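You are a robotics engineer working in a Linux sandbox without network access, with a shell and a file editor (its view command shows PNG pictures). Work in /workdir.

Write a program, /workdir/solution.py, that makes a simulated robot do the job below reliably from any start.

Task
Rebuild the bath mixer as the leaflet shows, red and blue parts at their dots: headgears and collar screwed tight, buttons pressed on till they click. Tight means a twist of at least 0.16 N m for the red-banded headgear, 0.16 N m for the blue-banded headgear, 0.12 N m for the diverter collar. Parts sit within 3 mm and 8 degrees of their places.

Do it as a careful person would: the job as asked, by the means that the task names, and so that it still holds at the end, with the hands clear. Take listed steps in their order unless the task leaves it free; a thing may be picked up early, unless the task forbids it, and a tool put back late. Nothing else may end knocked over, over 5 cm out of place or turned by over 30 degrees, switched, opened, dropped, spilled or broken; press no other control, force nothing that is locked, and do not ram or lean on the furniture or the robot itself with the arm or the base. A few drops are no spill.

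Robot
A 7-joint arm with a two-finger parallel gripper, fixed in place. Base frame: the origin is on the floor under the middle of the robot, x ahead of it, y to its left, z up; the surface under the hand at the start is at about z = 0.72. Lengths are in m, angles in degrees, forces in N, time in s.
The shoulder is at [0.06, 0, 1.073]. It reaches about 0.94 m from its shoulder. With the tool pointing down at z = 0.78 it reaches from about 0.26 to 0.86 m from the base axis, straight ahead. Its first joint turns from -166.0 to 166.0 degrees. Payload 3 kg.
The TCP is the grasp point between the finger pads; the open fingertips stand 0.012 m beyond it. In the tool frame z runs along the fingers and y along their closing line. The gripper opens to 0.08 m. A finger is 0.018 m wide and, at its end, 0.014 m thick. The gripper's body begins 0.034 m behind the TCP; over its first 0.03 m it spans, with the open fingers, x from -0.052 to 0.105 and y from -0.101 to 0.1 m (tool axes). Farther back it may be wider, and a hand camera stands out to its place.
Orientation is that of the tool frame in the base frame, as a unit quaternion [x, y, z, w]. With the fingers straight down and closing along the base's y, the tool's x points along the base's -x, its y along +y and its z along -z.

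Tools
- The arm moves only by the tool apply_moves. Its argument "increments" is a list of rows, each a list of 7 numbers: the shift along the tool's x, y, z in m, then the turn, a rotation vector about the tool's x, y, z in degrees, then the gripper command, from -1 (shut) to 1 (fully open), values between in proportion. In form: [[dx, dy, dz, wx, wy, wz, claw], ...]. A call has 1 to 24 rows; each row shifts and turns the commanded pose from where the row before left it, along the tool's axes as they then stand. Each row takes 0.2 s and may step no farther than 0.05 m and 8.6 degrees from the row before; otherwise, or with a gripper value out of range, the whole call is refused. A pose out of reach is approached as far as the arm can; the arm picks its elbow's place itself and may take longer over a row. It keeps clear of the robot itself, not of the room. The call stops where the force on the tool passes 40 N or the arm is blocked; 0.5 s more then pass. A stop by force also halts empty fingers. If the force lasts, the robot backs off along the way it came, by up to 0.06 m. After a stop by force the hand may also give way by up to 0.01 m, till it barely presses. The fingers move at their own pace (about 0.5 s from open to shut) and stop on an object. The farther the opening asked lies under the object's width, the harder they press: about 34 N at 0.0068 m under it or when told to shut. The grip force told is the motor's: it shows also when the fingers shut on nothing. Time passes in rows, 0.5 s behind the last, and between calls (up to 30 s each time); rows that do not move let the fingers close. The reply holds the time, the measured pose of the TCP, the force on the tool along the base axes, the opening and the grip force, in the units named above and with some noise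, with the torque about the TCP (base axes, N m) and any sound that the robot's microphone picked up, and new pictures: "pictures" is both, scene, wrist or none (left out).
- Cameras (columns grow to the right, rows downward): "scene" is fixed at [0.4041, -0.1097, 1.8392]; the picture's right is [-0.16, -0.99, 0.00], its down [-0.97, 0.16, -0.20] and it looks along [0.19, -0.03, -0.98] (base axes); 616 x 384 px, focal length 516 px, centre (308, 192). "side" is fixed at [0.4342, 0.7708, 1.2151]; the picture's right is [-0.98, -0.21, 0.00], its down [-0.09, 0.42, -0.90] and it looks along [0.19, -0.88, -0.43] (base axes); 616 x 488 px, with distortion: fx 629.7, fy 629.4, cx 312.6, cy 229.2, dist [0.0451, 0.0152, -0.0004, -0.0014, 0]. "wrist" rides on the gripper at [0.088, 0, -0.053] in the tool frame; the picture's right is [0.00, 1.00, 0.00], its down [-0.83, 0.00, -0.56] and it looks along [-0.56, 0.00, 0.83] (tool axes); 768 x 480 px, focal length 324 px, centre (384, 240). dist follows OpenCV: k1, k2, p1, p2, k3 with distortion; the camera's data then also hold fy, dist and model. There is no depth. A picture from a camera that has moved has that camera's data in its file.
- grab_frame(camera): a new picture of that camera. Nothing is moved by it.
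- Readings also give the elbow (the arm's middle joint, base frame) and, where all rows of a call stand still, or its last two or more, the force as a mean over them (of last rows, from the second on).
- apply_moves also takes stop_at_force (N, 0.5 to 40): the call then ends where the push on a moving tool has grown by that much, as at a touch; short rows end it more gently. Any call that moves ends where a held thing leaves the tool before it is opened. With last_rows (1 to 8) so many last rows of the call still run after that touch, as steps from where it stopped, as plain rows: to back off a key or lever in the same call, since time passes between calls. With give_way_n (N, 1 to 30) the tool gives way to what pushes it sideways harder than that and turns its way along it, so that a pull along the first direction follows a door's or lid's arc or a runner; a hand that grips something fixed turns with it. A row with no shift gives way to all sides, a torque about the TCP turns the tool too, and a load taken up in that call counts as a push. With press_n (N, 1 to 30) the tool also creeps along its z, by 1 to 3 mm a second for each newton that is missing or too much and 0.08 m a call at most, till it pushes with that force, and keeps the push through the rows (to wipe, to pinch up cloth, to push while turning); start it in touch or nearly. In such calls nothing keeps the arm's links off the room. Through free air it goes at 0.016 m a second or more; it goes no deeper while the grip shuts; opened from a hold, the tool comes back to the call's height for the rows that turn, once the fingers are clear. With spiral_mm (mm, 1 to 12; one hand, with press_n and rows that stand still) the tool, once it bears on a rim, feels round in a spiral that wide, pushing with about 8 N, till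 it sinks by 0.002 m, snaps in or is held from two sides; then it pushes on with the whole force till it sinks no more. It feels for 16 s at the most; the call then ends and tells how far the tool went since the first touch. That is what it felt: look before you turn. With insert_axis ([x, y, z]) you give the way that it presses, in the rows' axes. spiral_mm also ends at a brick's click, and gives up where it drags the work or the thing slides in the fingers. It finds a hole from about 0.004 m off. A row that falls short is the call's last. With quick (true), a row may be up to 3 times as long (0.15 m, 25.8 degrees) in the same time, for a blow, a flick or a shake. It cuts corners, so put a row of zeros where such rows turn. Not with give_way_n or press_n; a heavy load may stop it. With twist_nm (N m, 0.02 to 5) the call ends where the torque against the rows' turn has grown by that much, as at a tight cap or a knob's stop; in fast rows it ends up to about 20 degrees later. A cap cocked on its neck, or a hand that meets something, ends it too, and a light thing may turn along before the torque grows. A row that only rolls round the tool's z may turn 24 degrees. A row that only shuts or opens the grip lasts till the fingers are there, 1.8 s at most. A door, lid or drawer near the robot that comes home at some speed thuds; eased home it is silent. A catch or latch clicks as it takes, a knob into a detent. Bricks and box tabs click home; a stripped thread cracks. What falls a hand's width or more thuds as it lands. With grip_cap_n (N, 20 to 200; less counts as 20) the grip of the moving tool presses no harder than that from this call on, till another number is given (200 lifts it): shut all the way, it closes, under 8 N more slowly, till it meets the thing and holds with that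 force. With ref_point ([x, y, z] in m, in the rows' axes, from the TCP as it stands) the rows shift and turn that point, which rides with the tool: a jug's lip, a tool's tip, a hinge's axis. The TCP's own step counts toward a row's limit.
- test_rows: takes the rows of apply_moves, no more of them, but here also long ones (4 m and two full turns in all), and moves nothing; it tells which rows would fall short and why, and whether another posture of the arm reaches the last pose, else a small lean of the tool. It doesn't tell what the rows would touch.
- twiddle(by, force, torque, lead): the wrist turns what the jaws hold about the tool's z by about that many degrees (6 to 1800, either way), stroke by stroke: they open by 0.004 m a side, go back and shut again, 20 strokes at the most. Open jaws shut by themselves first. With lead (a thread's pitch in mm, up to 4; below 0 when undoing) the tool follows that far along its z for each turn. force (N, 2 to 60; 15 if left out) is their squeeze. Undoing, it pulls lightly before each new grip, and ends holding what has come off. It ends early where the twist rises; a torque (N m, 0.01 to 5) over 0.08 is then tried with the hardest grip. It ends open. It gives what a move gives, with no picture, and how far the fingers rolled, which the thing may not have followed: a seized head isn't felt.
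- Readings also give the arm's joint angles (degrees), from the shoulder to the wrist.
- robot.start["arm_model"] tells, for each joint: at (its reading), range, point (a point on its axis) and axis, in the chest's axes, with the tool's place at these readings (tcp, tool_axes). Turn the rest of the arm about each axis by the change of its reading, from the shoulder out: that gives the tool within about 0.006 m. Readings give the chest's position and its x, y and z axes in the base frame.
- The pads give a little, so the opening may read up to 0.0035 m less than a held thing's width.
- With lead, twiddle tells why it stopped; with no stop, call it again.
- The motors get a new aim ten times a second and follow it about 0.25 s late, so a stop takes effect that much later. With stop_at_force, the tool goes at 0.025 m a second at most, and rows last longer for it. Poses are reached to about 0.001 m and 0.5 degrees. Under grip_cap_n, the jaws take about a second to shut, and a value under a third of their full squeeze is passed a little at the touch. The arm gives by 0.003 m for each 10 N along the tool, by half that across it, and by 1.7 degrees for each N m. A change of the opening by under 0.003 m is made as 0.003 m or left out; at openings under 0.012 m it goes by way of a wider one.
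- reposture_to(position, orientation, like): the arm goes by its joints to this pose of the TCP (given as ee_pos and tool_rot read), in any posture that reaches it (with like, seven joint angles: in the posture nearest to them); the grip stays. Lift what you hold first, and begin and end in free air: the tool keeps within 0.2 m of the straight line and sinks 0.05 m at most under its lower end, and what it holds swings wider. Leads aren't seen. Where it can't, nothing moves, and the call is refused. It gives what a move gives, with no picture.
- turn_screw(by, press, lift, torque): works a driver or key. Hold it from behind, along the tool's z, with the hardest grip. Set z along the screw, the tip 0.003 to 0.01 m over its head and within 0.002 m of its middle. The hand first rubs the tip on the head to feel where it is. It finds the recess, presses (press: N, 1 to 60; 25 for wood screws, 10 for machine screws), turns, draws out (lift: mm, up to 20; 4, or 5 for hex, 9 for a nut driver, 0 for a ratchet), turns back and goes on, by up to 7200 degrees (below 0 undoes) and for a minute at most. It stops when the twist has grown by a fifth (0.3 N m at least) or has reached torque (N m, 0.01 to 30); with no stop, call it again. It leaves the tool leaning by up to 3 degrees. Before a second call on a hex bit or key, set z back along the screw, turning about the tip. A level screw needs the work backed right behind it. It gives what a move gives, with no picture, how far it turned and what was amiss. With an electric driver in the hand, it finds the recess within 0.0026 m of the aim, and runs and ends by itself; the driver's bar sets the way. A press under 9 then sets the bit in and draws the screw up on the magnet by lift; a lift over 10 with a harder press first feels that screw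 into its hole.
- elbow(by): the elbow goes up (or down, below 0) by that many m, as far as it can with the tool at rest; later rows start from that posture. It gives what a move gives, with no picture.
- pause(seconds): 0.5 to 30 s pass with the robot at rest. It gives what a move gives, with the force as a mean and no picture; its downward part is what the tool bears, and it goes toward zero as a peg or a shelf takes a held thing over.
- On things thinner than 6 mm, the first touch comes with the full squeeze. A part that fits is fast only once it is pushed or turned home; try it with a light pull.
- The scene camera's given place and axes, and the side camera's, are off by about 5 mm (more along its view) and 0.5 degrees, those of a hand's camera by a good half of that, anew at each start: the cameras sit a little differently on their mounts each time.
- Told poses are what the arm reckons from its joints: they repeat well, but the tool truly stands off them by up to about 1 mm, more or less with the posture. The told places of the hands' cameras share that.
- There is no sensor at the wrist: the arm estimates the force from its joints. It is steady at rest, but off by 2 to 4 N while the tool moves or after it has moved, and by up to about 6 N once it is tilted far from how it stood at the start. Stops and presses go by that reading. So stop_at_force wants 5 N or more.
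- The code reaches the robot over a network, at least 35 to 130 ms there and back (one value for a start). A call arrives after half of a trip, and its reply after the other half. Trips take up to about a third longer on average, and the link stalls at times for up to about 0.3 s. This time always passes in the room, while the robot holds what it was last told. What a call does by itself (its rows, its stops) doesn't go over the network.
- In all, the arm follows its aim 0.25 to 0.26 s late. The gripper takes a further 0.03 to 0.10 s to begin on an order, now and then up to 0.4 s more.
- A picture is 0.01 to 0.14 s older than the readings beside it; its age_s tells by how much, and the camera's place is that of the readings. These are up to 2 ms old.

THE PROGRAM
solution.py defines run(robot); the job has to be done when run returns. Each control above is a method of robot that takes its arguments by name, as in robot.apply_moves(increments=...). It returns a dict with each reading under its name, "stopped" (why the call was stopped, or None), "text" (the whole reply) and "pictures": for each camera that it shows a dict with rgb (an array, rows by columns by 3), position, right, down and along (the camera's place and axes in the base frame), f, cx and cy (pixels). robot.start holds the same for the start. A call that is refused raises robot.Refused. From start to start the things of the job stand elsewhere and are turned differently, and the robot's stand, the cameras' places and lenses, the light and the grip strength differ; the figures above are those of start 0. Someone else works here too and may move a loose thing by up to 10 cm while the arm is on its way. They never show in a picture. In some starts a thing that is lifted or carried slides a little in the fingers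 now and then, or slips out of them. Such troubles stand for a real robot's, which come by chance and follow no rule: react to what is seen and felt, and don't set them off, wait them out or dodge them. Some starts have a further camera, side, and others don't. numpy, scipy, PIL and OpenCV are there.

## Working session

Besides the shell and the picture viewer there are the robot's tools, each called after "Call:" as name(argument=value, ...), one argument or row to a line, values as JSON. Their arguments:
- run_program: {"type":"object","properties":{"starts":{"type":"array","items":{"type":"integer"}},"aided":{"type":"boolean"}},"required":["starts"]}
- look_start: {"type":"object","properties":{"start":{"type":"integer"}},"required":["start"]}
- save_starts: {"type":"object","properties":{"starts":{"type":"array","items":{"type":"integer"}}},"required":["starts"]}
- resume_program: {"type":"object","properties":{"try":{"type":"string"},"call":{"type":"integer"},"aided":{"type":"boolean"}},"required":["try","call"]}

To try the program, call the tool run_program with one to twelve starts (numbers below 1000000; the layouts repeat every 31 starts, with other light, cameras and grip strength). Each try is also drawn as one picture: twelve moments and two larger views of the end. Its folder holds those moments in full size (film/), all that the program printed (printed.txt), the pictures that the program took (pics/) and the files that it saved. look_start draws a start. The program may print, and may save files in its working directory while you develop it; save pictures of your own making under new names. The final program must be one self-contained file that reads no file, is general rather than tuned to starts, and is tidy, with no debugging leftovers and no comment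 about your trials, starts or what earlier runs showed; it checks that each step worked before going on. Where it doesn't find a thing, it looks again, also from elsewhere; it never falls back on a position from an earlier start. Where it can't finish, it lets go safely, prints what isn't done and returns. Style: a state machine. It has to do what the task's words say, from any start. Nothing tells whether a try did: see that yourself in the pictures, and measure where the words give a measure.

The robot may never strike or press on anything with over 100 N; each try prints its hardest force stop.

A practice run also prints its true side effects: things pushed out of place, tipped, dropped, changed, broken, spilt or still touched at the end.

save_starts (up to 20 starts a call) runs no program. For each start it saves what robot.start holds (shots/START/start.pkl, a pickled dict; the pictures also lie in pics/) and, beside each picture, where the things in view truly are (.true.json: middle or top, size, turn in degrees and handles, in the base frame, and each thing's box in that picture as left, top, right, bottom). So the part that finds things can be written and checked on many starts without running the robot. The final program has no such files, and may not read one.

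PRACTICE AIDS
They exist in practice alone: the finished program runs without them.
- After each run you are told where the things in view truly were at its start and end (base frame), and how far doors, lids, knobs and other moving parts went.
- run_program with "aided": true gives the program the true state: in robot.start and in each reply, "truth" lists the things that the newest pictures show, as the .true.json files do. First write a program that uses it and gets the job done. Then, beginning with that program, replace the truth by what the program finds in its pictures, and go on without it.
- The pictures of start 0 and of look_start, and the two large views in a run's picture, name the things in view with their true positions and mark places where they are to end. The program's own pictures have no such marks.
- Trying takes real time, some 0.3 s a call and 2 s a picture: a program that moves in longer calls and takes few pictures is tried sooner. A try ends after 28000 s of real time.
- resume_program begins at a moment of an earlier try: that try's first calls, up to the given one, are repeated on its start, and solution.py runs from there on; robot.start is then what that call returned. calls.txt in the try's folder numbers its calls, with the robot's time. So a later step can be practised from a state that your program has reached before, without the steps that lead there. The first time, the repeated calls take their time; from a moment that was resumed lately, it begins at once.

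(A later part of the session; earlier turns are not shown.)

```bash
cd /workdir && cat src/a_head.py src/b_picture.py src/c_shapes.py src/d_things.py
```

```text
"""Rebuilds the bath mixer with one arm and its wrist camera.

Lengths are in metres and angles in degrees; the outlines of the parts are listed in millimetres.
"""
from collections import Counter, namedtuple
from dataclasses import dataclass
from enum import Enum, auto
from functools import cached_property
from itertools import product

import cv2
import numpy as np
from scipy.optimize import least_squares
from scipy.spatial.distance import cdist
from scipy.spatial.transform import Rotation

MM = 0.001
UP = np.array([0.0, 0.0, 1.0])
ZERO = np.zeros(3)
TABLE = 0.72


def unit(v):
    return v / np.maximum(np.linalg.norm(v, axis=-1, keepdims=True), 1e-12)


def wrap(angle, period=360.0):
    return (angle + period / 2) % period - period / 2


def bearing(v):
    return float(np.degrees(np.arctan2(v[1], v[0])))


def heading(angle):
    return np.array([np.cos(np.radians(angle)), np.sin(np.radians(angle)), 0.0])


def turned(axis, angle):
    return Rotation.from_euler(axis, angle, degrees=True)


def gap(a, b):
    """Distance between two points as seen from above."""
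    return float(np.hypot(a[0] - b[0], a[1] - b[1]))


def first(pair):
    return pair[0]


def at_height(p, z):
    return np.array([p[0], p[1], z])


class Pose:
    """A place and a turn. For a part, the place is the middle of its foot."""

    def __init__(self, place, turn=None):
        self.place = np.array(place, float)
        self.turn = Rotation.identity() if turn is None else turn
        self.matrix = self.turn.as_matrix()

    def apply(self, points):
        return self.place + np.asarray(points) @ self.matrix.T

    def undo(self, points):
        return (points - self.place) @ self.matrix

    def times(self, other):
        return Pose(self.apply(other.place), self.turn * other.turn)

    def inverse(self):
        return Pose(self.undo(ZERO), self.turn.inv())

    def shifted(self, shift):
        return Pose(self.place + shift, self.turn)

    def spun(self, angle):
        """Turned about its own axis."""
        return Pose(self.place, self.turn * turned("z", angle))

    def at(self, z):
        return Pose(at_height(self.place, z), self.turn)

    @property
    def axis(self):
        return self.matrix[:, 2]

    @property
    def lean(self):
        return float(np.degrees(np.arccos(np.clip(self.axis[2], -1, 1))))

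    @property
    def yaw(self):
        return bearing(self.matrix[:, 1]) - 90


def tool_pose(reply):
    return Pose(reply["ee_pos"], Rotation.from_quat(reply["tool_rot"]))


# ---------------------------------------------------------------- pictures

MOUNT_DOUBT = np.r_[[4 * MM] * 3, np.radians([0.4] * 3)]


class Picture:
    """A wrist picture with the camera and the hand as they stood."""

    def __init__(self, reply, mount):
        shot = reply["pictures"]["wrist"]
        self.rgb = np.asarray(shot["rgb"])
        self.focal = shot["f"]
        self.centre = np.array([shot["cx"], shot["cy"]]) - 0.5
        self.told_eye = np.array(shot["position"], float)
        self.told_axes = Rotation.from_matrix(np.stack([shot["right"], shot["down"], shot["along"]], 1)).as_matrix()
        self.tool = tool_pose(reply)
        self.fingers = [(box, self.tool) for box in finger_boxes(reply["width"])]
        self.set_mount(mount)

    def set_mount(self, mount):
        """Corrects the told camera by a shift and a small turn, both in its own axes."""
        self.eye = self.told_eye + self.told_axes @ mount[:3]
        self.axes = self.told_axes @ Rotation.from_rotvec(mount[3:6]).as_matrix()

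    def project(self, points):
        q = (points - self.eye) @ self.axes
        return q[..., :2] / np.maximum(q[..., 2:], 1e-3) * self.focal + self.centre

    def on_level(self, pixels, z):
        """Where the rays through the pixels meet the level z."""
        flat = (np.asarray(pixels, float) - self.centre) / self.focal
        rays = np.concatenate([flat, np.ones_like(flat[..., :1])], -1) @ self.axes.T
        return self.eye + rays * ((z - self.eye[2]) / np.minimum(rays[..., 2:], -1e-3))

    def sees(self, points, screens=()):
        """Which points are in the frame, and hidden neither by a finger nor by one of the screens."""
        pixels = self.project(points)
        seen = np.all((pixels > 4) & (pixels < np.array(self.rgb.shape[1::-1]) - 5), -1)
        for solid, pose in self.fingers + list(screens):
            if seen.any():
                seen[seen] = ~solid.hides(pose.undo(points[seen]), pose.undo(self.eye))
        return seen

    @cached_property
    def smooth(self):
        return cv2.GaussianBlur(self.rgb.astype(np.float32), (0, 0), 0.7)

    @cached_property
    def grain(self):
        """The direction of the edge at each pixel, as the cosine and sine of twice its normal's angle."""
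        gx, gy = (cv2.Sobel(self.smooth, cv2.CV_32F, *order, scale=0.125) for order in ((1, 0), (0, 1)))
        xx, yy, xy = (gx * gx).sum(2), (gy * gy).sum(2), (gx * gy).sum(2)
        return np.dstack([xx - yy, 2 * xy]) / (xx + yy + 40.0)[..., None]

    @cached_property
    def broad_grain(self):
        return cv2.GaussianBlur(self.grain, (0, 0), 1.8)

    @cached_property
    def paints(self):
        """A mask for each paint, told apart by the log ratios of red and of blue to green."""
        light = np.log(self.smooth + 6.0)
        red, blue = light[..., 0] - light[..., 1], light[..., 2] - light[..., 1]
        masks = {"red": (red > 0.45) & (red + blue > 0.35),
                 "blue": (red < -0.1) & (blue - red > 0.45),
                 "orange": (red > 0.33) & (blue < -0.36) & (red + blue < 0.35),
                 "brass": (red < 0.45) & (blue < -0.52),
                 "dark": light.max(2) < 4.65,
                 "bright": light.max(2) > 4.65,
                 "green": (red < -0.14) & (blue < -0.1) & (blue > -0.55),
                 "grey": (np.abs(red) < 0.14) & (np.abs(blue) < 0.18) & (light[..., 1] > 4.0)}
        return {name: mask.astype(np.uint8) for name, mask in masks.items()}

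    @cached_property
    def glare(self):
        """A mask of the burnt-out patches with their haloes, where no paint can be told."""
        white = self.smooth.min(2)
        burnt = (white > max(0.94 * np.percentile(white, 99.9), 195)).astype(np.uint8)
        return cv2.dilate(cv2.erode(burnt, np.ones((5, 5), np.uint8)), np.ones((31, 31), np.uint8))

    def edges_near(self, pixels, normals, reach):
        """The strongest edge along each normal: its offset in pixels and whether there is one."""
        steps = np.arange(-reach - 1, reach + 1.01, 0.5)
        line = (pixels[:, None] + normals[:, None] * steps[:, None]).astype(np.float32)
        profile = cv2.remap(self.smooth, line, None, cv2.INTER_CUBIC, borderMode=cv2.BORDER_REPLICATE)
        slope = np.linalg.norm(profile[:, 2:] - profile[:, :-2], axis=2)
        best, rows = np.argmax(slope[:, 1:-1], 1) + 1, np.arange(len(slope))
        before, peak, after = slope[rows, best - 1], slope[rows, best], slope[rows, best + 1]
        offset = steps[best + 1] + 0.25 * (before - after) / np.minimum(before - 2 * peak + after, -1e-6)
        return offset, (peak >= before) & (peak >= after) & (peak > 7)


def sample(image, pixels):
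    flat = pixels.reshape(-1, pixels.shape[-2], 2).astype(np.float32)
    values = cv2.remap(image, flat, None, cv2.INTER_LINEAR, borderMode=cv2.BORDER_CONSTANT)
    return values.reshape(pixels.shape[:-1] + image.shape[2:])


# ---------------------------------------------------------------- shapes and their fit to pictures

class Box:
    """A block between two corners."""

    def __init__(self, one, other):
        self.low, self.high = np.minimum(one, other) * MM, np.maximum(one, other) * MM

    def hides(self, points, eye):
        way = np.where(np.abs(points - eye) < 1e-9, 1e-9, points - eye)
        a, b = (self.low - eye) / way, (self.high - eye) / way
        enter, leave = np.minimum(a, b).max(-1), np.maximum(a, b).min(-1)
        return (enter < leave) & (enter < 1)

    def distance(self, points):
        """How far the points are outside the block; below 0 inside it."""
        beyond = np.maximum(self.low - points, points - self.high)
        return np.linalg.norm(np.maximum(beyond, 0), axis=-1) + np.minimum(beyond.max(-1), 0)

    @cached_property
    def corners(self):
        return np.array(list(product(*zip(self.low, self.high))))

    @cached_property
    def cloud(self):
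        """Points on the block's faces."""
        counts = np.ceil((self.high - self.low) / (6 * MM)).astype(int) + 1
        points = np.stack(np.meshgrid(*map(np.linspace, self.low, self.high, counts)), -1).reshape(-1, 3)
        return points[self.distance(points) > -1e-6]


class Lathe:
    """A turned solid. Its section runs up the outside; each corner is (radius, height, marks, paint).

    The mark "o" says that the corner shows as a rim, "|" that the face after it shows its flanks.
    """
    CELL = 0.25 * MM
    MARCH = np.cumsum(np.linspace(0.9, 4.5, 24)) * MM

    def __init__(self, *corners):
        self.corners = [(c[0] * MM, c[1] * MM, *(c[2:] + ("", ""))[:2]) for c in corners]
        self.section = np.array([c[:2] for c in self.corners])
        self.radius, self.height = self.section.max(0)
        cells = np.round(self.section / self.CELL).astype(np.int32)
        solid = cv2.fillPoly(np.zeros(cells.max(0)[::-1] + 2, np.uint8), [cells], 1)
        solid = cv2.erode(solid, np.ones((3, 3), np.uint8))
        solid[0] = 0
        self.solid = solid > 0

    def faces(self):
        return zip(self.corners, self.corners[1:])

    def hides(self, points, eye):
        steps = points[:, None] + unit(eye - points)[:, None] * self.MARCH[:, None]
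        column = np.minimum(np.hypot(steps[..., 0], steps[..., 1]) / self.CELL + 0.5, self.solid.shape[1] - 1)
        row = np.clip(steps[..., 2] / self.CELL + 0.5, 0, self.solid.shape[0] - 1)
        return self.solid[row.astype(int), column.astype(int)].any(1)

    def contour(self, eye, spacing):
        """Points on the rims and flanks, and the lines' directions there."""
        points, directions = [np.zeros((0, 3))], [np.zeros((0, 3))]
        for radius, z, marks, _ in self.corners:
            if "o" in marks:
                spokes = spokes_for(radius, spacing)
                points.append(radius * spokes + z * UP)
                directions.append(np.cross(UP, spokes))
        for (r0, z0, marks, _), (r1, z1, _, _) in self.faces():
            if "|" in marks:
                cosine = (r0 + (r1 - r0) / (z1 - z0) * (eye[2] - z0)) / max(np.hypot(eye[0], eye[1]), 1e-6)
                count = max(1, round((z1 - z0) / spacing))
                for side in (1, -1) if abs(cosine) < 0.95 else ():
                    spoke = heading(bearing(eye) + side * np.degrees(np.arccos(cosine)))
                    low, high = r0 * spoke + z0 * UP, r1 * spoke + z1 * UP
                    points.append(low + np.outer((np.arange(count) + 0.5) / count, high - low))
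                    directions.append(np.tile(unit(high - low), (count, 1)))
        return np.vstack(points), np.vstack(directions)

    def patches(self, spacing):
        """Points on each face, with the face's paint."""
        for (r0, z0, _, paint), (r1, z1, _, _) in self.faces():
            count = max(1, round(np.hypot(r1 - r0, z1 - z0) / spacing))
            for share in (np.arange(count) + 0.5) / count:
                radius = r0 + share * (r1 - r0)
                yield paint, radius * spokes_for(radius, spacing) + (z0 + share * (z1 - z0)) * UP

    @cached_property
    def cloud(self):
        return np.vstack([points for _, points in self.patches(4 * MM)])


def spokes_for(radius, spacing):
    angles = np.linspace(0, 2 * np.pi, max(6, int(2 * np.pi * radius / spacing)), endpoint=False)
    return np.stack([np.cos(angles), np.sin(angles), 0 * angles], 1)


class Model:
    """Turned solids that are fixed to each other, each with its pose."""

    def __init__(self, *pieces):
        self.pieces = [piece if isinstance(piece, tuple) else (piece, Pose(ZERO)) for piece in pieces]

    def placed(self, pose):
        return [(lathe, pose.times(own)) for lathe, own in self.pieces]

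    def contour(self, picture, pose, screens=(), spacing=1.5 * MM):
        """The contour points that the picture shows, and the contour's normals in the picture."""
        points, directions = [], []
        for lathe, own in self.placed(pose):
            p, d = lathe.contour(own.undo(picture.eye), spacing)
            points.append(own.apply(p))
            directions.append(own.turn.apply(d))
        points, directions = np.vstack(points), np.vstack(directions)
        seen = picture.sees(points, [*self.placed(pose), *screens])
        points, directions = points[seen], directions[seen]
        along = unit(picture.project(points + 1e-4 * directions) - picture.project(points))
        return points, along[:, ::-1] * [-1, 1]

    def match(self, picture, pose, shifts, screens=(), broad=False):
        """How well the picture shows the model, up to 1, for each shift of the pose; None if it is out of sight.

        Lines that fall together count once, and a match that holds in one direction only counts for little.
        Chrome looks grey, and paint bright, only from above, where they mirror the ceiling.
        """
        points, normals = self.contour(picture, pose, screens, 2 * MM)
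        if len(points) < 15:
            return None
        rays = unit(points - picture.eye) * np.linalg.norm(pose.place - picture.eye)
        weights = 1 / np.exp(-cdist(rays, rays, "sqeuclidean") / MM ** 2).sum(1)
        weights /= weights.sum()
        doubled = np.stack([normals[:, 0] ** 2 - normals[:, 1] ** 2, 2 * normals[:, 0] * normals[:, 1]], 1)
        grain = sample(picture.broad_grain if broad else picture.grain, picture.project(points + shifts[:, None]))
        agreement = (grain * doubled).sum(2) * weights
        scores = agreement.sum(1) - 0.6 * np.linalg.norm(agreement @ (doubled - weights @ doubled), axis=1)
        shares = []
        from_above = min(pose.axis[2], unit(picture.eye - pose.place)[2]) > 0.7
        for paint, own in self.patches.items():
            points = pose.apply(own)
            points = points[picture.sees(points, [*self.placed(pose), *screens])]
            if len(points) >= 4 and (from_above or paint not in ("grey", "bright")):
                pixels = picture.project(points + shifts[:, None])
                shares.append(sample(picture.paints[paint] | picture.glare, pixels).mean(1))
        return scores - (0.6 * np.maximum(0.7 - np.mean(shares, 0), 0) if shares else 0)

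    def in_sight(self, picture, pose, screens):
        """The share of the contour that the screens leave in sight."""
        left, whole = (len(self.contour(picture, pose, each, 3 * MM)[0]) for each in (screens, ()))
        return left / max(whole, 1)

    def score(self, pictures, pose, screens=()):
        """The mean match of the pictures. One in which the model is mostly hidden counts for little."""
        scores = [(self.match(picture, pose, np.zeros((1, 3)), screens), self.in_sight(picture, pose, screens))
                  for picture in pictures]
        return float(np.mean([0 if score is None else score[0] * min(share / 0.5, 1) for score, share in scores]))

    def cloud(self, pose):
        """Points that lie close together all over the model."""
        return np.vstack([own.apply(points) for lathe, own in self.placed(pose) for _, points in lathe.patches(1.5 * MM)])

    @cached_property
    def patches(self):
        found = {}
        for lathe, own in self.pieces:
            for paint, points in lathe.patches(3 * MM):
                found.setdefault(paint, []).append(own.apply(points))
        return {paint: np.vstack(points) for paint, points in found.items() if paint}


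def lattice(spans, step):
    """Shifts that fill a box, given by its half widths."""
    axes = [np.arange(-round(span / step), round(span / step) + 1) * step for span in spans]
    return np.stack(np.meshgrid(*axes), -1).reshape(-1, 3)


def best_shift(pictures, model, pose, shifts, screens=(), broad=False):
    """The score and the pose of the shift that matches best."""
    scores = [model.match(picture, pose, shifts, screens, broad) for picture in pictures]
    scores = [score for score in scores if score is not None]
    if not scores:
        return -1.0, pose
    mean = np.mean(scores, 0)
    return float(mean.max()), Pose(pose.place + shifts[np.argmax(mean)], pose.turn)


def refine(pictures, model, pose, doubt, screens=(), reaches=(3, 2, 1.5), axes=None, mount=None):
    """Fits the model's contour to the edges in the pictures.

    doubt: how far the pose may be off, three shifts and three turns in the given axes (0: not at all).
    With a mount given, the camera's mount error is fitted too, in place.
    """
    axes = Rotation.identity() if axes is None else axes
    scale = np.r_[doubt[:3], np.radians(doubt[3:]), MOUNT_DOUBT if mount is not None else []]
    free = scale > 0
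    values = np.r_[np.zeros(6), mount if mount is not None else []]

    def posed(x):
        values[free] = x * scale[free]
        if mount is not None:
            mount[:] = values[6:]
            for picture in pictures:
                picture.set_mount(mount)
        return Pose(pose.place + axes.apply(values[:3]), Rotation.from_rotvec(axes.apply(values[3:6])) * pose.turn)

    def errors(x):
        now = posed(x)
        off = np.concatenate([((picture.project(now.apply(own)) - found) * normals).sum(1)
                              for picture, own, found, normals in pairs]) / 0.5
        return np.r_[np.sign(off) * np.sqrt(np.log1p(off ** 2)) * 0.5, x]

    x = values[free] / scale[free]
    for reach in reaches:
        now, pairs = posed(x), []
        for picture in pictures:
            points, normals = model.contour(picture, now, screens)
            if len(points):
                pixels = picture.project(points)
                offset, good = picture.edges_near(pixels, normals, reach)
                pairs.append((picture, now.undo(points)[good], (pixels + normals * offset[:, None])[good], normals[good]))
        if pairs:
            x = least_squares(errors, x, diff_step=None, max_nfev=12, xtol=1e-3, ftol=1e-4).x
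    return posed(x)


# ---------------------------------------------------------------- the mixer and its parts

TAP_PITCH = 0.09
THREAD = 0.0044
FLANGE = 0.075
DOT_PLACES = {"red": np.array([-0.047, TAP_PITCH, 0.0302]), "blue": np.array([-0.047, -TAP_PITCH, 0.0302])}
DOT = Lathe((0, 0), (8.8, 0, "o"), (0, 0.1))
TAP = Lathe((0, 30), (22.4, 30), (22.4, 74.4, "o"), (12.8, 74.4), (12.8, 79.4, "o"), (10.5, 79.4, "o"), (10.5, 68), (0, 68))
NECK = Lathe((0, 30), (12.5, 30), (12.5, 91.7, "o"), (8.8, 91.7, "o"), (8.8, 70), (0, 70))
BODY = Model(NECK, *[(TAP, Pose(np.array([0, side * TAP_PITCH, 0]))) for side in (1, -1)],
             *[(DOT, Pose(place)) for place in DOT_PLACES.values()])

BOARD = Box((-65, -135, 0), (45, 135, 29))
PIPES = [Box((-13, -66, 45), (13, 66, 72)), Box((-106, -11, 45), (-14, 11, 76))]
TRAY_WALLS = [Box((side * 107, -120, 0), (side * 110, 120, 16)) for side in (1, -1)]
TRAY_WALLS += [Box((-110, side * 117, 0), (110, side * 120, 16)) for side in (1, -1)]
LEAFLET = [Box((155, -200, 60), (156, 200, 240)), Box((140, -200, 0), (300, 200, 8))]
TRAY_SIZE = np.array([0.22, 0.24])
TRAY_FLOOR = 0.004
TRAY_RIM = 0.016
RING_POST = 0.012

PISTON = Lathe((0, 0), (8, 0.8, "o|", "brass"), (8, 18.8, "o"), (6.5, 20), (5.5, 20, "|"), (5.5, 34), (6, 34, "o|", "grey"),
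               (6, 44, "", "grey"), (4, 46, "o", "grey"), (0, 46))
COLLAR = Lathe((12.5, 0), (16, 0, "o|"), (16, 10), (15.8, 11.6, "o"), (14, 14, "o", "grey"), (6.4, 14, "o"), (6.4, 11),
               (12.5, 11))
JUMPER = Lathe((0, 0), (9.1, 0.2, "o"), (9.1, 3), (9.5, 3.1, "o|"), (9.5, 6, "o"), (8.2, 7, "", "brass"), (4.7, 7, "|", "brass"),
               (4.8, 25.8, "o"), (3.9, 27, "o", "brass"), (0, 27))
RING = Lathe((13.3, 0, "o"), (17.5, 0, "o|", "orange"), (17.6, 4.5, "o", "orange"), (13.2, 4.5, "o"))
SHROUD = Lathe((19.3, 0, "o"), (22.1, 0, "o|"), (22, 18, "|"), (20, 25, "|"), (16, 31), (11.9, 33.9, "o|"), (12, 37, "o", "grey"),
               (4.9, 37, "o"), (4.9, 33), (19.3, 18))
HUB = Lathe((4.9, 0), (11, 1, "o|"), (10.9, 15, "o"), (10, 15.9, "o", "grey"), (5.8, 16, "o"), (4.9, 14.8, "o"))
SPOKE = Lathe((0, 10), (4, 10, "|"), (3.2, 19, "|"), (5, 24, "|"), (5, 28), (3, 29.5), (0, 29.5))
HANDLE = Model(HUB, *[(SPOKE, Pose(0.008 * UP, turned("z", angle) * turned("y", 90))) for angle in (0, 90, 180, 270)])


def headgear(colour):
    return Lathe((0, 3), (5.2, 3), (5.2, 0, "o"), (10, 0, "o"), (10, 4), (16.4, 4.7, "o|"), (16.4, 6, "", "brass"), (12.5, 6, "", "brass"), (12.5, 20),
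                 (9, 20, "o|", colour), (9.1, 30.1, "o"), (8, 31, "", colour), (4.3, 31, "o|", "brass"), (4.5, 58.5, "o"),
                 (3.3, 59.8, "o"), (0, 60))


def button(colour):
    return Lathe((0, 8), (4.5, 8, "", "dark"), (4.5, 0, "o"), (10.2, 0.2, "o|", colour), (10, 10.2, "o", colour),
                 (8, 11.5, "", colour), (3.5, 11.8, "", "bright"), (0, 12))


FINGERTIPS = 0.012


def finger_boxes(opening):
    """The two fingers in the tool's axes; they flare outwards above their pads."""
    inner = opening / 2 / MM
    steps = [(9.5, 0.5, 14.5, 12, -8), (11, 3, 22, -8, -20), (12, 8, 30, -20, -34)]
    return [Box((-x, side * (inner + near), low), (x, side * (inner + far), high))
            for x, near, far, low, high in steps for side in (1, -1)]


HAND = [Box((-21, -102, -34), (21, 102, -60)), Box((-32, -104, -60), (32, 104, -110)),
        Box((-53, -20, -47), (-30, 20, -92)), Box((68, -20, -44), (120, 20, -92)), Box((-50, -50, -100), (50, 50, -250))]


@dataclass(eq=False)
class Part:
    """A part of the mixer. Its heights on the body are those of its foot over the table."""
    kind: str
    model: Model
    side: int           # where it goes: 1 the hot tap, 0 the middle, -1 the cold tap
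    tray: int           # the side of the tray that it comes in
    paint: str          # the paint by which it is spotted
    paint_at: float     # that paint's height over the foot
    tips: float         # the fingertips' height over the foot when it is carried
    width: float        # the opening of that grip
    entered: float      # under this height it is past every edge that it can catch on
    depth: float        # where lowering it ends at the latest
    seat: float         # where it sits in the end
    twist: float = 0.0  # the twist that screws it tight, in N m
    pose: Pose = None   # where it was last seen
    strayed: bool = False
    fitted: bool = False

    @property
    def name(self):
        return {1: "hot ", 0: "diverter ", -1: "cold "}[self.side] + self.kind

    @property
    def lathe(self):
        return self.model.pieces[0][0]

    @property
    def leans(self):
        """The leans of its axis at which it rests on a flat floor. A ring or a handle is the same upside down."""
        return {"piston": (0, 95), "collar": (0, 90, 180), "jumper": (0, 103), "headgear": (0, 103),
                "shroud": (0, 90, 130, 180), "button": (0, 90, 180)}.get(self.kind, (0,))

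    @property
    def period(self):
        """The step between the turns about its axis at which it can be gripped and fitted."""
        return 90 if self.kind == "handle" else 10

    @property
    def in_hand(self):
        """Its pose in the tool's axes when it is gripped from above; a handle is taken between its spokes."""
        return Pose((self.tips + FINGERTIPS) * UP, turned("y", 180) * turned("z", 45 if self.kind == "handle" else 0))

    def comes_to_rest(self, lean):
        """The lean that it takes when it is let go at this one; None if that is not sure."""
        if lean < np.degrees(np.arctan2(self.lathe.radius, 0.6 * self.lathe.height)):
            return 0
        return next((rest for rest in self.leans if abs(lean - rest) < 12), None)


def leaflet_parts():
    """The parts in the order of the leaflet."""
    def part(kind, shape, side, tray, paint, *sizes, twist=0.0):
        model = shape if isinstance(shape, Model) else Model(shape)
        return Part(kind, model, side, tray, paint, *(size * MM for size in sizes), twist)

    taps = ((1, "red"), (-1, "blue"))
    return [part("piston", PISTON, 0, 1, "grey", 42, 21.5, 11, 89.9, 72.5, 70),
            part("collar", COLLAR, 0, -1, "grey", 14, 2.5, 31, 89.5, 84, 82, twist=0.2),
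            *[part("jumper", JUMPER, side, side, "brass", 12, 15, 9, 75, 66, 68) for side, _ in taps],
            *[part("ring", RING, side, side, "orange", 4, -0.5, 34.3, 78, 74.7, 74.7) for side, _ in taps],
            *[part("headgear", headgear(colour), side, side, colour, 27, 22, 17, 84, 77.5, 76, twist=0.38)
              for side, colour in taps],
            *[part("shroud", SHROUD, side, side, "grey", 37, 9, 43, 87.5, 82.7, 75) for side, _ in taps],
            *[part("handle", HANDLE, side, side, "grey", 16, 2.5, 31.3, 118, 109.5, 112) for side, _ in taps],
            *[part("button", button(colour), side, side, colour, 9, 2.5, 19.5, 132, 127, 129) for side, colour in taps]]
```

```bash
cd /workdir && cat src/f_arm.py
```

```text
# ---------------------------------------------------------------- the arm

SHOULDER = np.array([0.06, 0.0, 0.0])
REACH = 0.785
WIDE = 0.08
YAW_RANGE = (-105, 190)


class Dropped(Exception):
    """The held part has left the fingers."""


class Blocked(Exception):
    """A move through what should be free air was stopped."""


def pointing_down(place, yaw, tilt=0):
    """The tool with its fingers down. At yaw 0 they close along y, and the camera is on the robot's side.

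    A tilt is about the closing line; above 0 it raises the camera.
    """
    return Pose(place, turned("z", yaw) * turned("y", 180 + tilt))


def azimuth(place):
    return bearing(place - SHOULDER)


def wrist_angle(tool):
    """The tool's yaw from the outward direction, counted the way that the wrist winds."""
    middle = sum(YAW_RANGE) / 2
    return middle + wrap(tool.yaw - azimuth(tool.place) - middle)


def within_reach(place):
    return at_height(SHOULDER + heading(azimuth(place)) * min(gap(place, SHOULDER), REACH), place[2])


def path(start, goal, stride):
    """Poses on the straight way to the goal."""
    swing = wrist_angle(goal) + azimuth(goal.place) - wrist_angle(start) - azimuth(start.place)
    rest = (start.turn.inv() * turned("z", -swing) * goal.turn).as_rotvec()
    way = goal.place - start.place
    count = int(max(np.linalg.norm(way) / stride, (abs(swing) + np.degrees(np.linalg.norm(rest))) / 8)) + 1
    return [Pose(start.place + share * way, turned("z", share * swing) * start.turn * Rotation.from_rotvec(share * rest))
            for share in np.arange(1, count + 1) / count]


class Arm:
    """Moves the tool to poses in the base frame, and keeps track of the commanded pose."""

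    def __init__(self, robot):
        self.robot = robot
        self.reply = robot.start
        self.aim = self.tool
        self.opening = WIDE
        self.held = None            # the pose of a carried part, in the tool's axes
        self.mount = np.zeros(6)    # how far the camera sits off its told place
        self.clicked = False

    @property
    def tool(self):
        return tool_pose(self.reply)

    @property
    def width(self):
        return self.reply["width"]

    def follow(self, poses, **options):
        """Steps through the poses; tells whether it came to the last without a stop."""
        for first in range(0, len(poses), 24):
            rows, aim = [], self.aim
            for pose in poses[first:first + 24]:
                step, aim = aim.inverse().times(pose), pose
                rows.append([*step.place, *step.turn.as_rotvec(degrees=True), 2 * self.opening / WIDE - 1])
            self.reply = self.robot.apply_moves(increments=np.round(rows, 7).tolist(), **options)
            self.clicked |= any(word in str(self.reply.get("heard")) for word in ("snap", "click"))
            self.aim = self.tool if self.reply["stopped"] else aim
            if self.held is not None and "left the tool" in str(self.reply["stopped"]):
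                raise Dropped
            if self.reply["stopped"]:
                return False
        return True

    def resync(self):
        """Takes drift out of the commanded pose, a part at a time since the joints land in steps."""
        miss = self.aim.inverse().times(self.tool)
        self.aim = self.aim.times(Pose(0.4 * miss.place, Rotation.from_rotvec(0.4 * miss.turn.as_rotvec())))

    def move(self, goal, stride=0.035):
        """Moves through free air."""
        if not self.follow(path(self.aim, goal, stride)):
            raise Blocked
        self.resync()

    def roll(self, angle):
        """Turns the tool about its own axis; anticlockwise, seen from above, for an angle above 0."""
        shares = np.linspace(0, 1, int(abs(angle) / 20) + 2)[1:]
        if not self.follow([self.aim.spun(-share * angle) for share in shares]):
            raise Blocked

    def settle(self, goal):
        """Brings the measured pose onto a goal that is close by."""
        for _ in range(3):
            miss = goal.inverse().times(self.tool)
            if np.abs(miss.place).max() < 0.4 * MM and np.degrees(miss.turn.magnitude()) < 0.4:
                return
            self.resync()
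            if not self.follow(path(self.aim, goal, 0.002)):
                raise Blocked

    def feel(self, shift, stride=0.004, force=12):
        """Moves straight, and slowly at the end, till it touches something; tells whether it came all the way."""
        start, goal, way = self.aim, self.aim.shifted(shift), unit(shift)
        near = goal.shifted(-way * min(0.003, np.linalg.norm(shift)))
        steps = path(start, near, stride) + path(near, goal, 0.8 * MM)
        if np.linalg.norm(shift) < 0.1 * MM or self.follow(steps, stop_at_force=force):
            return True
        self.aim = start.shifted(way * ((self.tool.place - start.place) @ way))
        return False

    def ease_off(self):
        """Ends a downward push."""
        self.follow([self.aim.at(max(self.aim.place[2], self.tool.place[2]))])

    def withdraw(self, shift):
        """Moves away from a touch, slowly at first."""
        near = self.aim.shifted(0.003 * unit(shift))
        if not self.follow(path(self.aim, near, 0.0016) + path(near, self.aim.shifted(shift), 0.008)):
            raise Blocked

    def rise(self, z):
        if self.aim.place[2] < z - MM:
            self.move(self.aim.at(z), 0.02)

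    def grip(self, opening):
        self.opening = min(opening, WIDE)
        self.follow([self.aim] * 2)

    def look(self):
        self.follow([self.aim], pictures="wrist")
        return Picture(self.reply, self.mount)


# ---------------------------------------------------------------- what stands on the table

class Bench:
    """Where the body, the trays and the parts were last seen."""

    def __init__(self):
        self.body = None
        self.trays = {}
        self.homes = {}
        self.parts = leaflet_parts()

    @property
    def fitted(self):
        return [part for part in self.parts if part.fitted]

    @property
    def top(self):
        """The height of the tallest thing."""
        return TABLE + max([NECK.height] + [part.seat + part.lathe.height for part in self.fitted])

    def seat(self, part):
        return self.body.times(Pose([0, part.side * TAP_PITCH, part.seat]))

    def stack(self, side):
        """One model of a tap or the neck with the parts that are on it, about the foot of its axis."""
        return Model(TAP if side else NECK, *[piece for part in self.fitted if part.side == side
                                              for piece in part.model.placed(Pose(part.seat * UP))])

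    def mixer(self):
        """One model of the body with all the parts that are on it."""
        return Model(*BODY.pieces, *[piece for part in self.fitted
                                     for piece in part.model.placed(Pose([0, part.side * TAP_PITCH, part.seat]))])

    def tray(self, side):
        """The tray's pose; till it has been seen, the place beside the board where it is sought."""
        return self.trays.get(side) or self.body.times(Pose([-0.04, side * 0.29, 0]))

    def parts_in(self, side):
        return [part for part in self.loose() if self.tray_under(middle_of(part, part.pose)) == side]

    def shift_tray(self, side, shift):
        for part in self.parts_in(side):
            part.pose = part.pose.shifted(shift)
        self.trays[side] = self.trays[side].shifted(shift)

    def tray_under(self, place):
        for side, tray in self.trays.items():
            if np.all(np.abs(tray.undo(place)[:2]) < TRAY_SIZE / 2):
                return side
        return None

    def floor(self, place):
        if BOARD.distance(self.body.undo(at_height(place, TABLE + MM))) < 0:
            return TABLE + BOARD.high[2]
        return TABLE + (0 if self.tray_under(place) is None else TRAY_FLOOR)

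    def taken(self, part, pose):
        """Whether another loose part is known to stand there."""
        return any(overlap(part, pose, other, other.pose) for other in self.loose([part]))

    def loose(self, but=()):
        return [part for part in self.parts if part.pose is not None and not part.fitted and part not in but]

    def solids(self, but=()):
        """The mixer, the loose parts and the leaflet behind the cold tray, each piece with its pose."""
        return [*self.mixer().placed(self.body), *[(box, self.body) for box in (BOARD, *PIPES)],
                *[piece for part in self.loose(but) for piece in part.model.placed(part.pose)],
                *[(box, self.homes.get(-1) or self.tray(-1)) for box in LEAFLET]]

    def screens(self, place, but=()):
        """The solids that may hide something at that place."""
        return [(solid, pose) for solid, pose in self.solids(but) if isinstance(solid, Box) or gap(pose.place, place) < 0.1]

    def obstacles(self, place, but=()):
        """Points on everything that the hand could meet at that place."""
        solids = self.solids(but) + [(wall, tray) for wall in TRAY_WALLS for tray in self.trays.values()]
        cloud = np.vstack([pose.apply(solid.cloud) for solid, pose in solids])
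        return cloud[np.hypot(*(cloud - place)[:, :2].T) < 0.17]

    def bare_spot(self, part):
        """The place on the table in front of the board where the hand has most room to tilt."""
        def room(place):
            cloud, tcp = self.obstacles(place, [part]), place + 0.015 * UP
            return min(clearance(pointing_down(tcp, azimuth(place) + 90, tilt), HAND, cloud) for tilt in (STEEP, -25))

        spots = [self.body.apply([x, y, 0]) for x in (-0.21, -0.23, -0.25) for y in (0, 0.05, -0.05)]
        return max(spots, key=lambda place: min(room(place), 0.02))


# ---------------------------------------------------------------- choosing poses for the hand

PLAY = 0.008
STEEP = 55
Grip = namedtuple("Grip", "tool width opening cost")


def clearance(tool, boxes, cloud):
    local = tool.undo(cloud)
    return min(box.distance(local).min(initial=1.0) for box in boxes)


def underside(tool, boxes):
    return min(tool.apply(box.corners)[:, 2].min() for box in boxes)


def merit(tool, boxes, cloud, wrist=0.0):
    """How good a pose is: by the room that it leaves, by its reach, and by the wrist's nearness to that angle."""
    if not YAW_RANGE[0] <= wrist_angle(tool) <= YAW_RANGE[1]:
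        return -1.0
    room, overreach = clearance(tool, boxes, cloud), gap(tool.apply(-0.21 * UP), SHOULDER) - REACH
    return min(room, 0.008) + 2 * min(room - 0.003, 0) - max(overreach, 0) - 2e-5 * abs(wrist_angle(tool) - wrist)


def tool_poses(part, pose, held):
    """The poses of the tool that hold the part so at that pose, all round its axis."""
    return [pose.spun(angle).times(held.inverse()) for angle in range(0, 360, part.period)]


def holds(part):
    """The ways to take the part as it rests: the tool's pose, the width between the fingers and a cost.

    A part that has fallen over is taken from above to be moved, and from aslant where it can then be stood up.
    """
    pose = part.pose
    if pose.lean < 45:
        for aside in (0,) if part.kind == "handle" else (0, 0.003, -0.003):
            for tool in tool_poses(part, pose, part.in_hand.shifted([aside, 0, 0])):
                yield tool, part.width, 2 * abs(aside)
    if pose.lean > 8:
        yield from snatches(part)
    if pose.lean > 60 and part.kind != "handle":
        waist = pose.apply(min(part.tips + 0.006, part.lathe.height - 0.002) * UP)
        sideways = azimuth(waist) + 90
        top = sideways if pose.lean > 165 else bearing(pose.axis)
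        for turn in (0, 180):
            yield pointing_down(waist + 0.006 * UP, top + turn), part.width, 0.015
        if abs(wrap(top - sideways)) < 30 and gap(waist, SHOULDER) < 0.6:
            yield pointing_down(waist, top, STEEP).times(Pose(-0.006 * UP)), part.width, 0


def snatches(part):
    """Holds from all sides that reach past the part's widest place; they serve to fetch it out of a tight spot."""
    cloud, middle = part.model.cloud(part.pose), middle_of(part, part.pose)
    for yaw, tilt, aside, short in product(range(0, 360, 15), (0, 25, -25), (0, 0.008, -0.008), (0.003, 0.006, 0.009)):
        tool = pointing_down(middle, yaw, tilt).times(Pose([aside, 0, -short]))
        x, y, z = tool.undo(cloud).T
        between, deeper = (y[(np.abs(x) < 0.009) & (z < FINGERTIPS + depth)] for depth in (-0.002, 0.003))
        if len(between) > 50 and np.ptp(between) > np.ptp(deeper) - 0.5 * MM and z.min() > -0.03:
            centred = tool.times(Pose([0, (between.max() + between.min()) / 2, 0]))
            yield centred, np.ptp(between), 0.015 + 0.3 * np.ptp(between) + 0.5 * (abs(aside) + short) + 1e-4 * abs(tilt)


def grips(part, floor):
    """The holds with a wide and with a narrow opening, each raised till the hand clears the floor."""
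    for (tool, width, cost), play in product(holds(part), (PLAY, PLAY / 2)):
        opening = min(width + 2 * play, WIDE)
        lift = max(floor + 0.8 * MM - underside(tool, HAND + finger_boxes(opening)), 0)
        yield Grip(tool.shifted(lift * UP), width, opening, cost + lift + 0.006 * (play < PLAY))


def placings(part, held, spot):
    """The poses of the tool that set the held part on the table at that spot, each with a cost.

    The more upright it comes to rest, the better; a part that is left lying should point sideways.
    """
    sideways = azimuth(spot) + 90
    turns = [(sideways, tilt) for tilt in range(-45, STEEP + 1, 2)] + [(sideways + turn, 0) for turn in (0, 90, -90, -180)]
    for yaw, tilt in turns:
        turn = pointing_down(spot, yaw, tilt).turn * held.turn
        pose = Pose(spot - lowest(part, turn) * UP, turn)
        tool, rest = pose.times(held.inverse()), part.comes_to_rest(pose.lean)
        sunk = spot[2] - min(underside(tool, HAND) - 0.004, underside(tool, finger_boxes(part.width)))
        if sunk < 0.002 or tilt == 0:
            astray = abs(wrap(bearing(pose.axis) - sideways)) if rest and rest < 180 else 0
            yield (200 if rest is None else rest + 0.3 * abs(pose.lean - rest)) + 0.1 * astray, tool.shifted(max(sunk, 0) * UP)
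```

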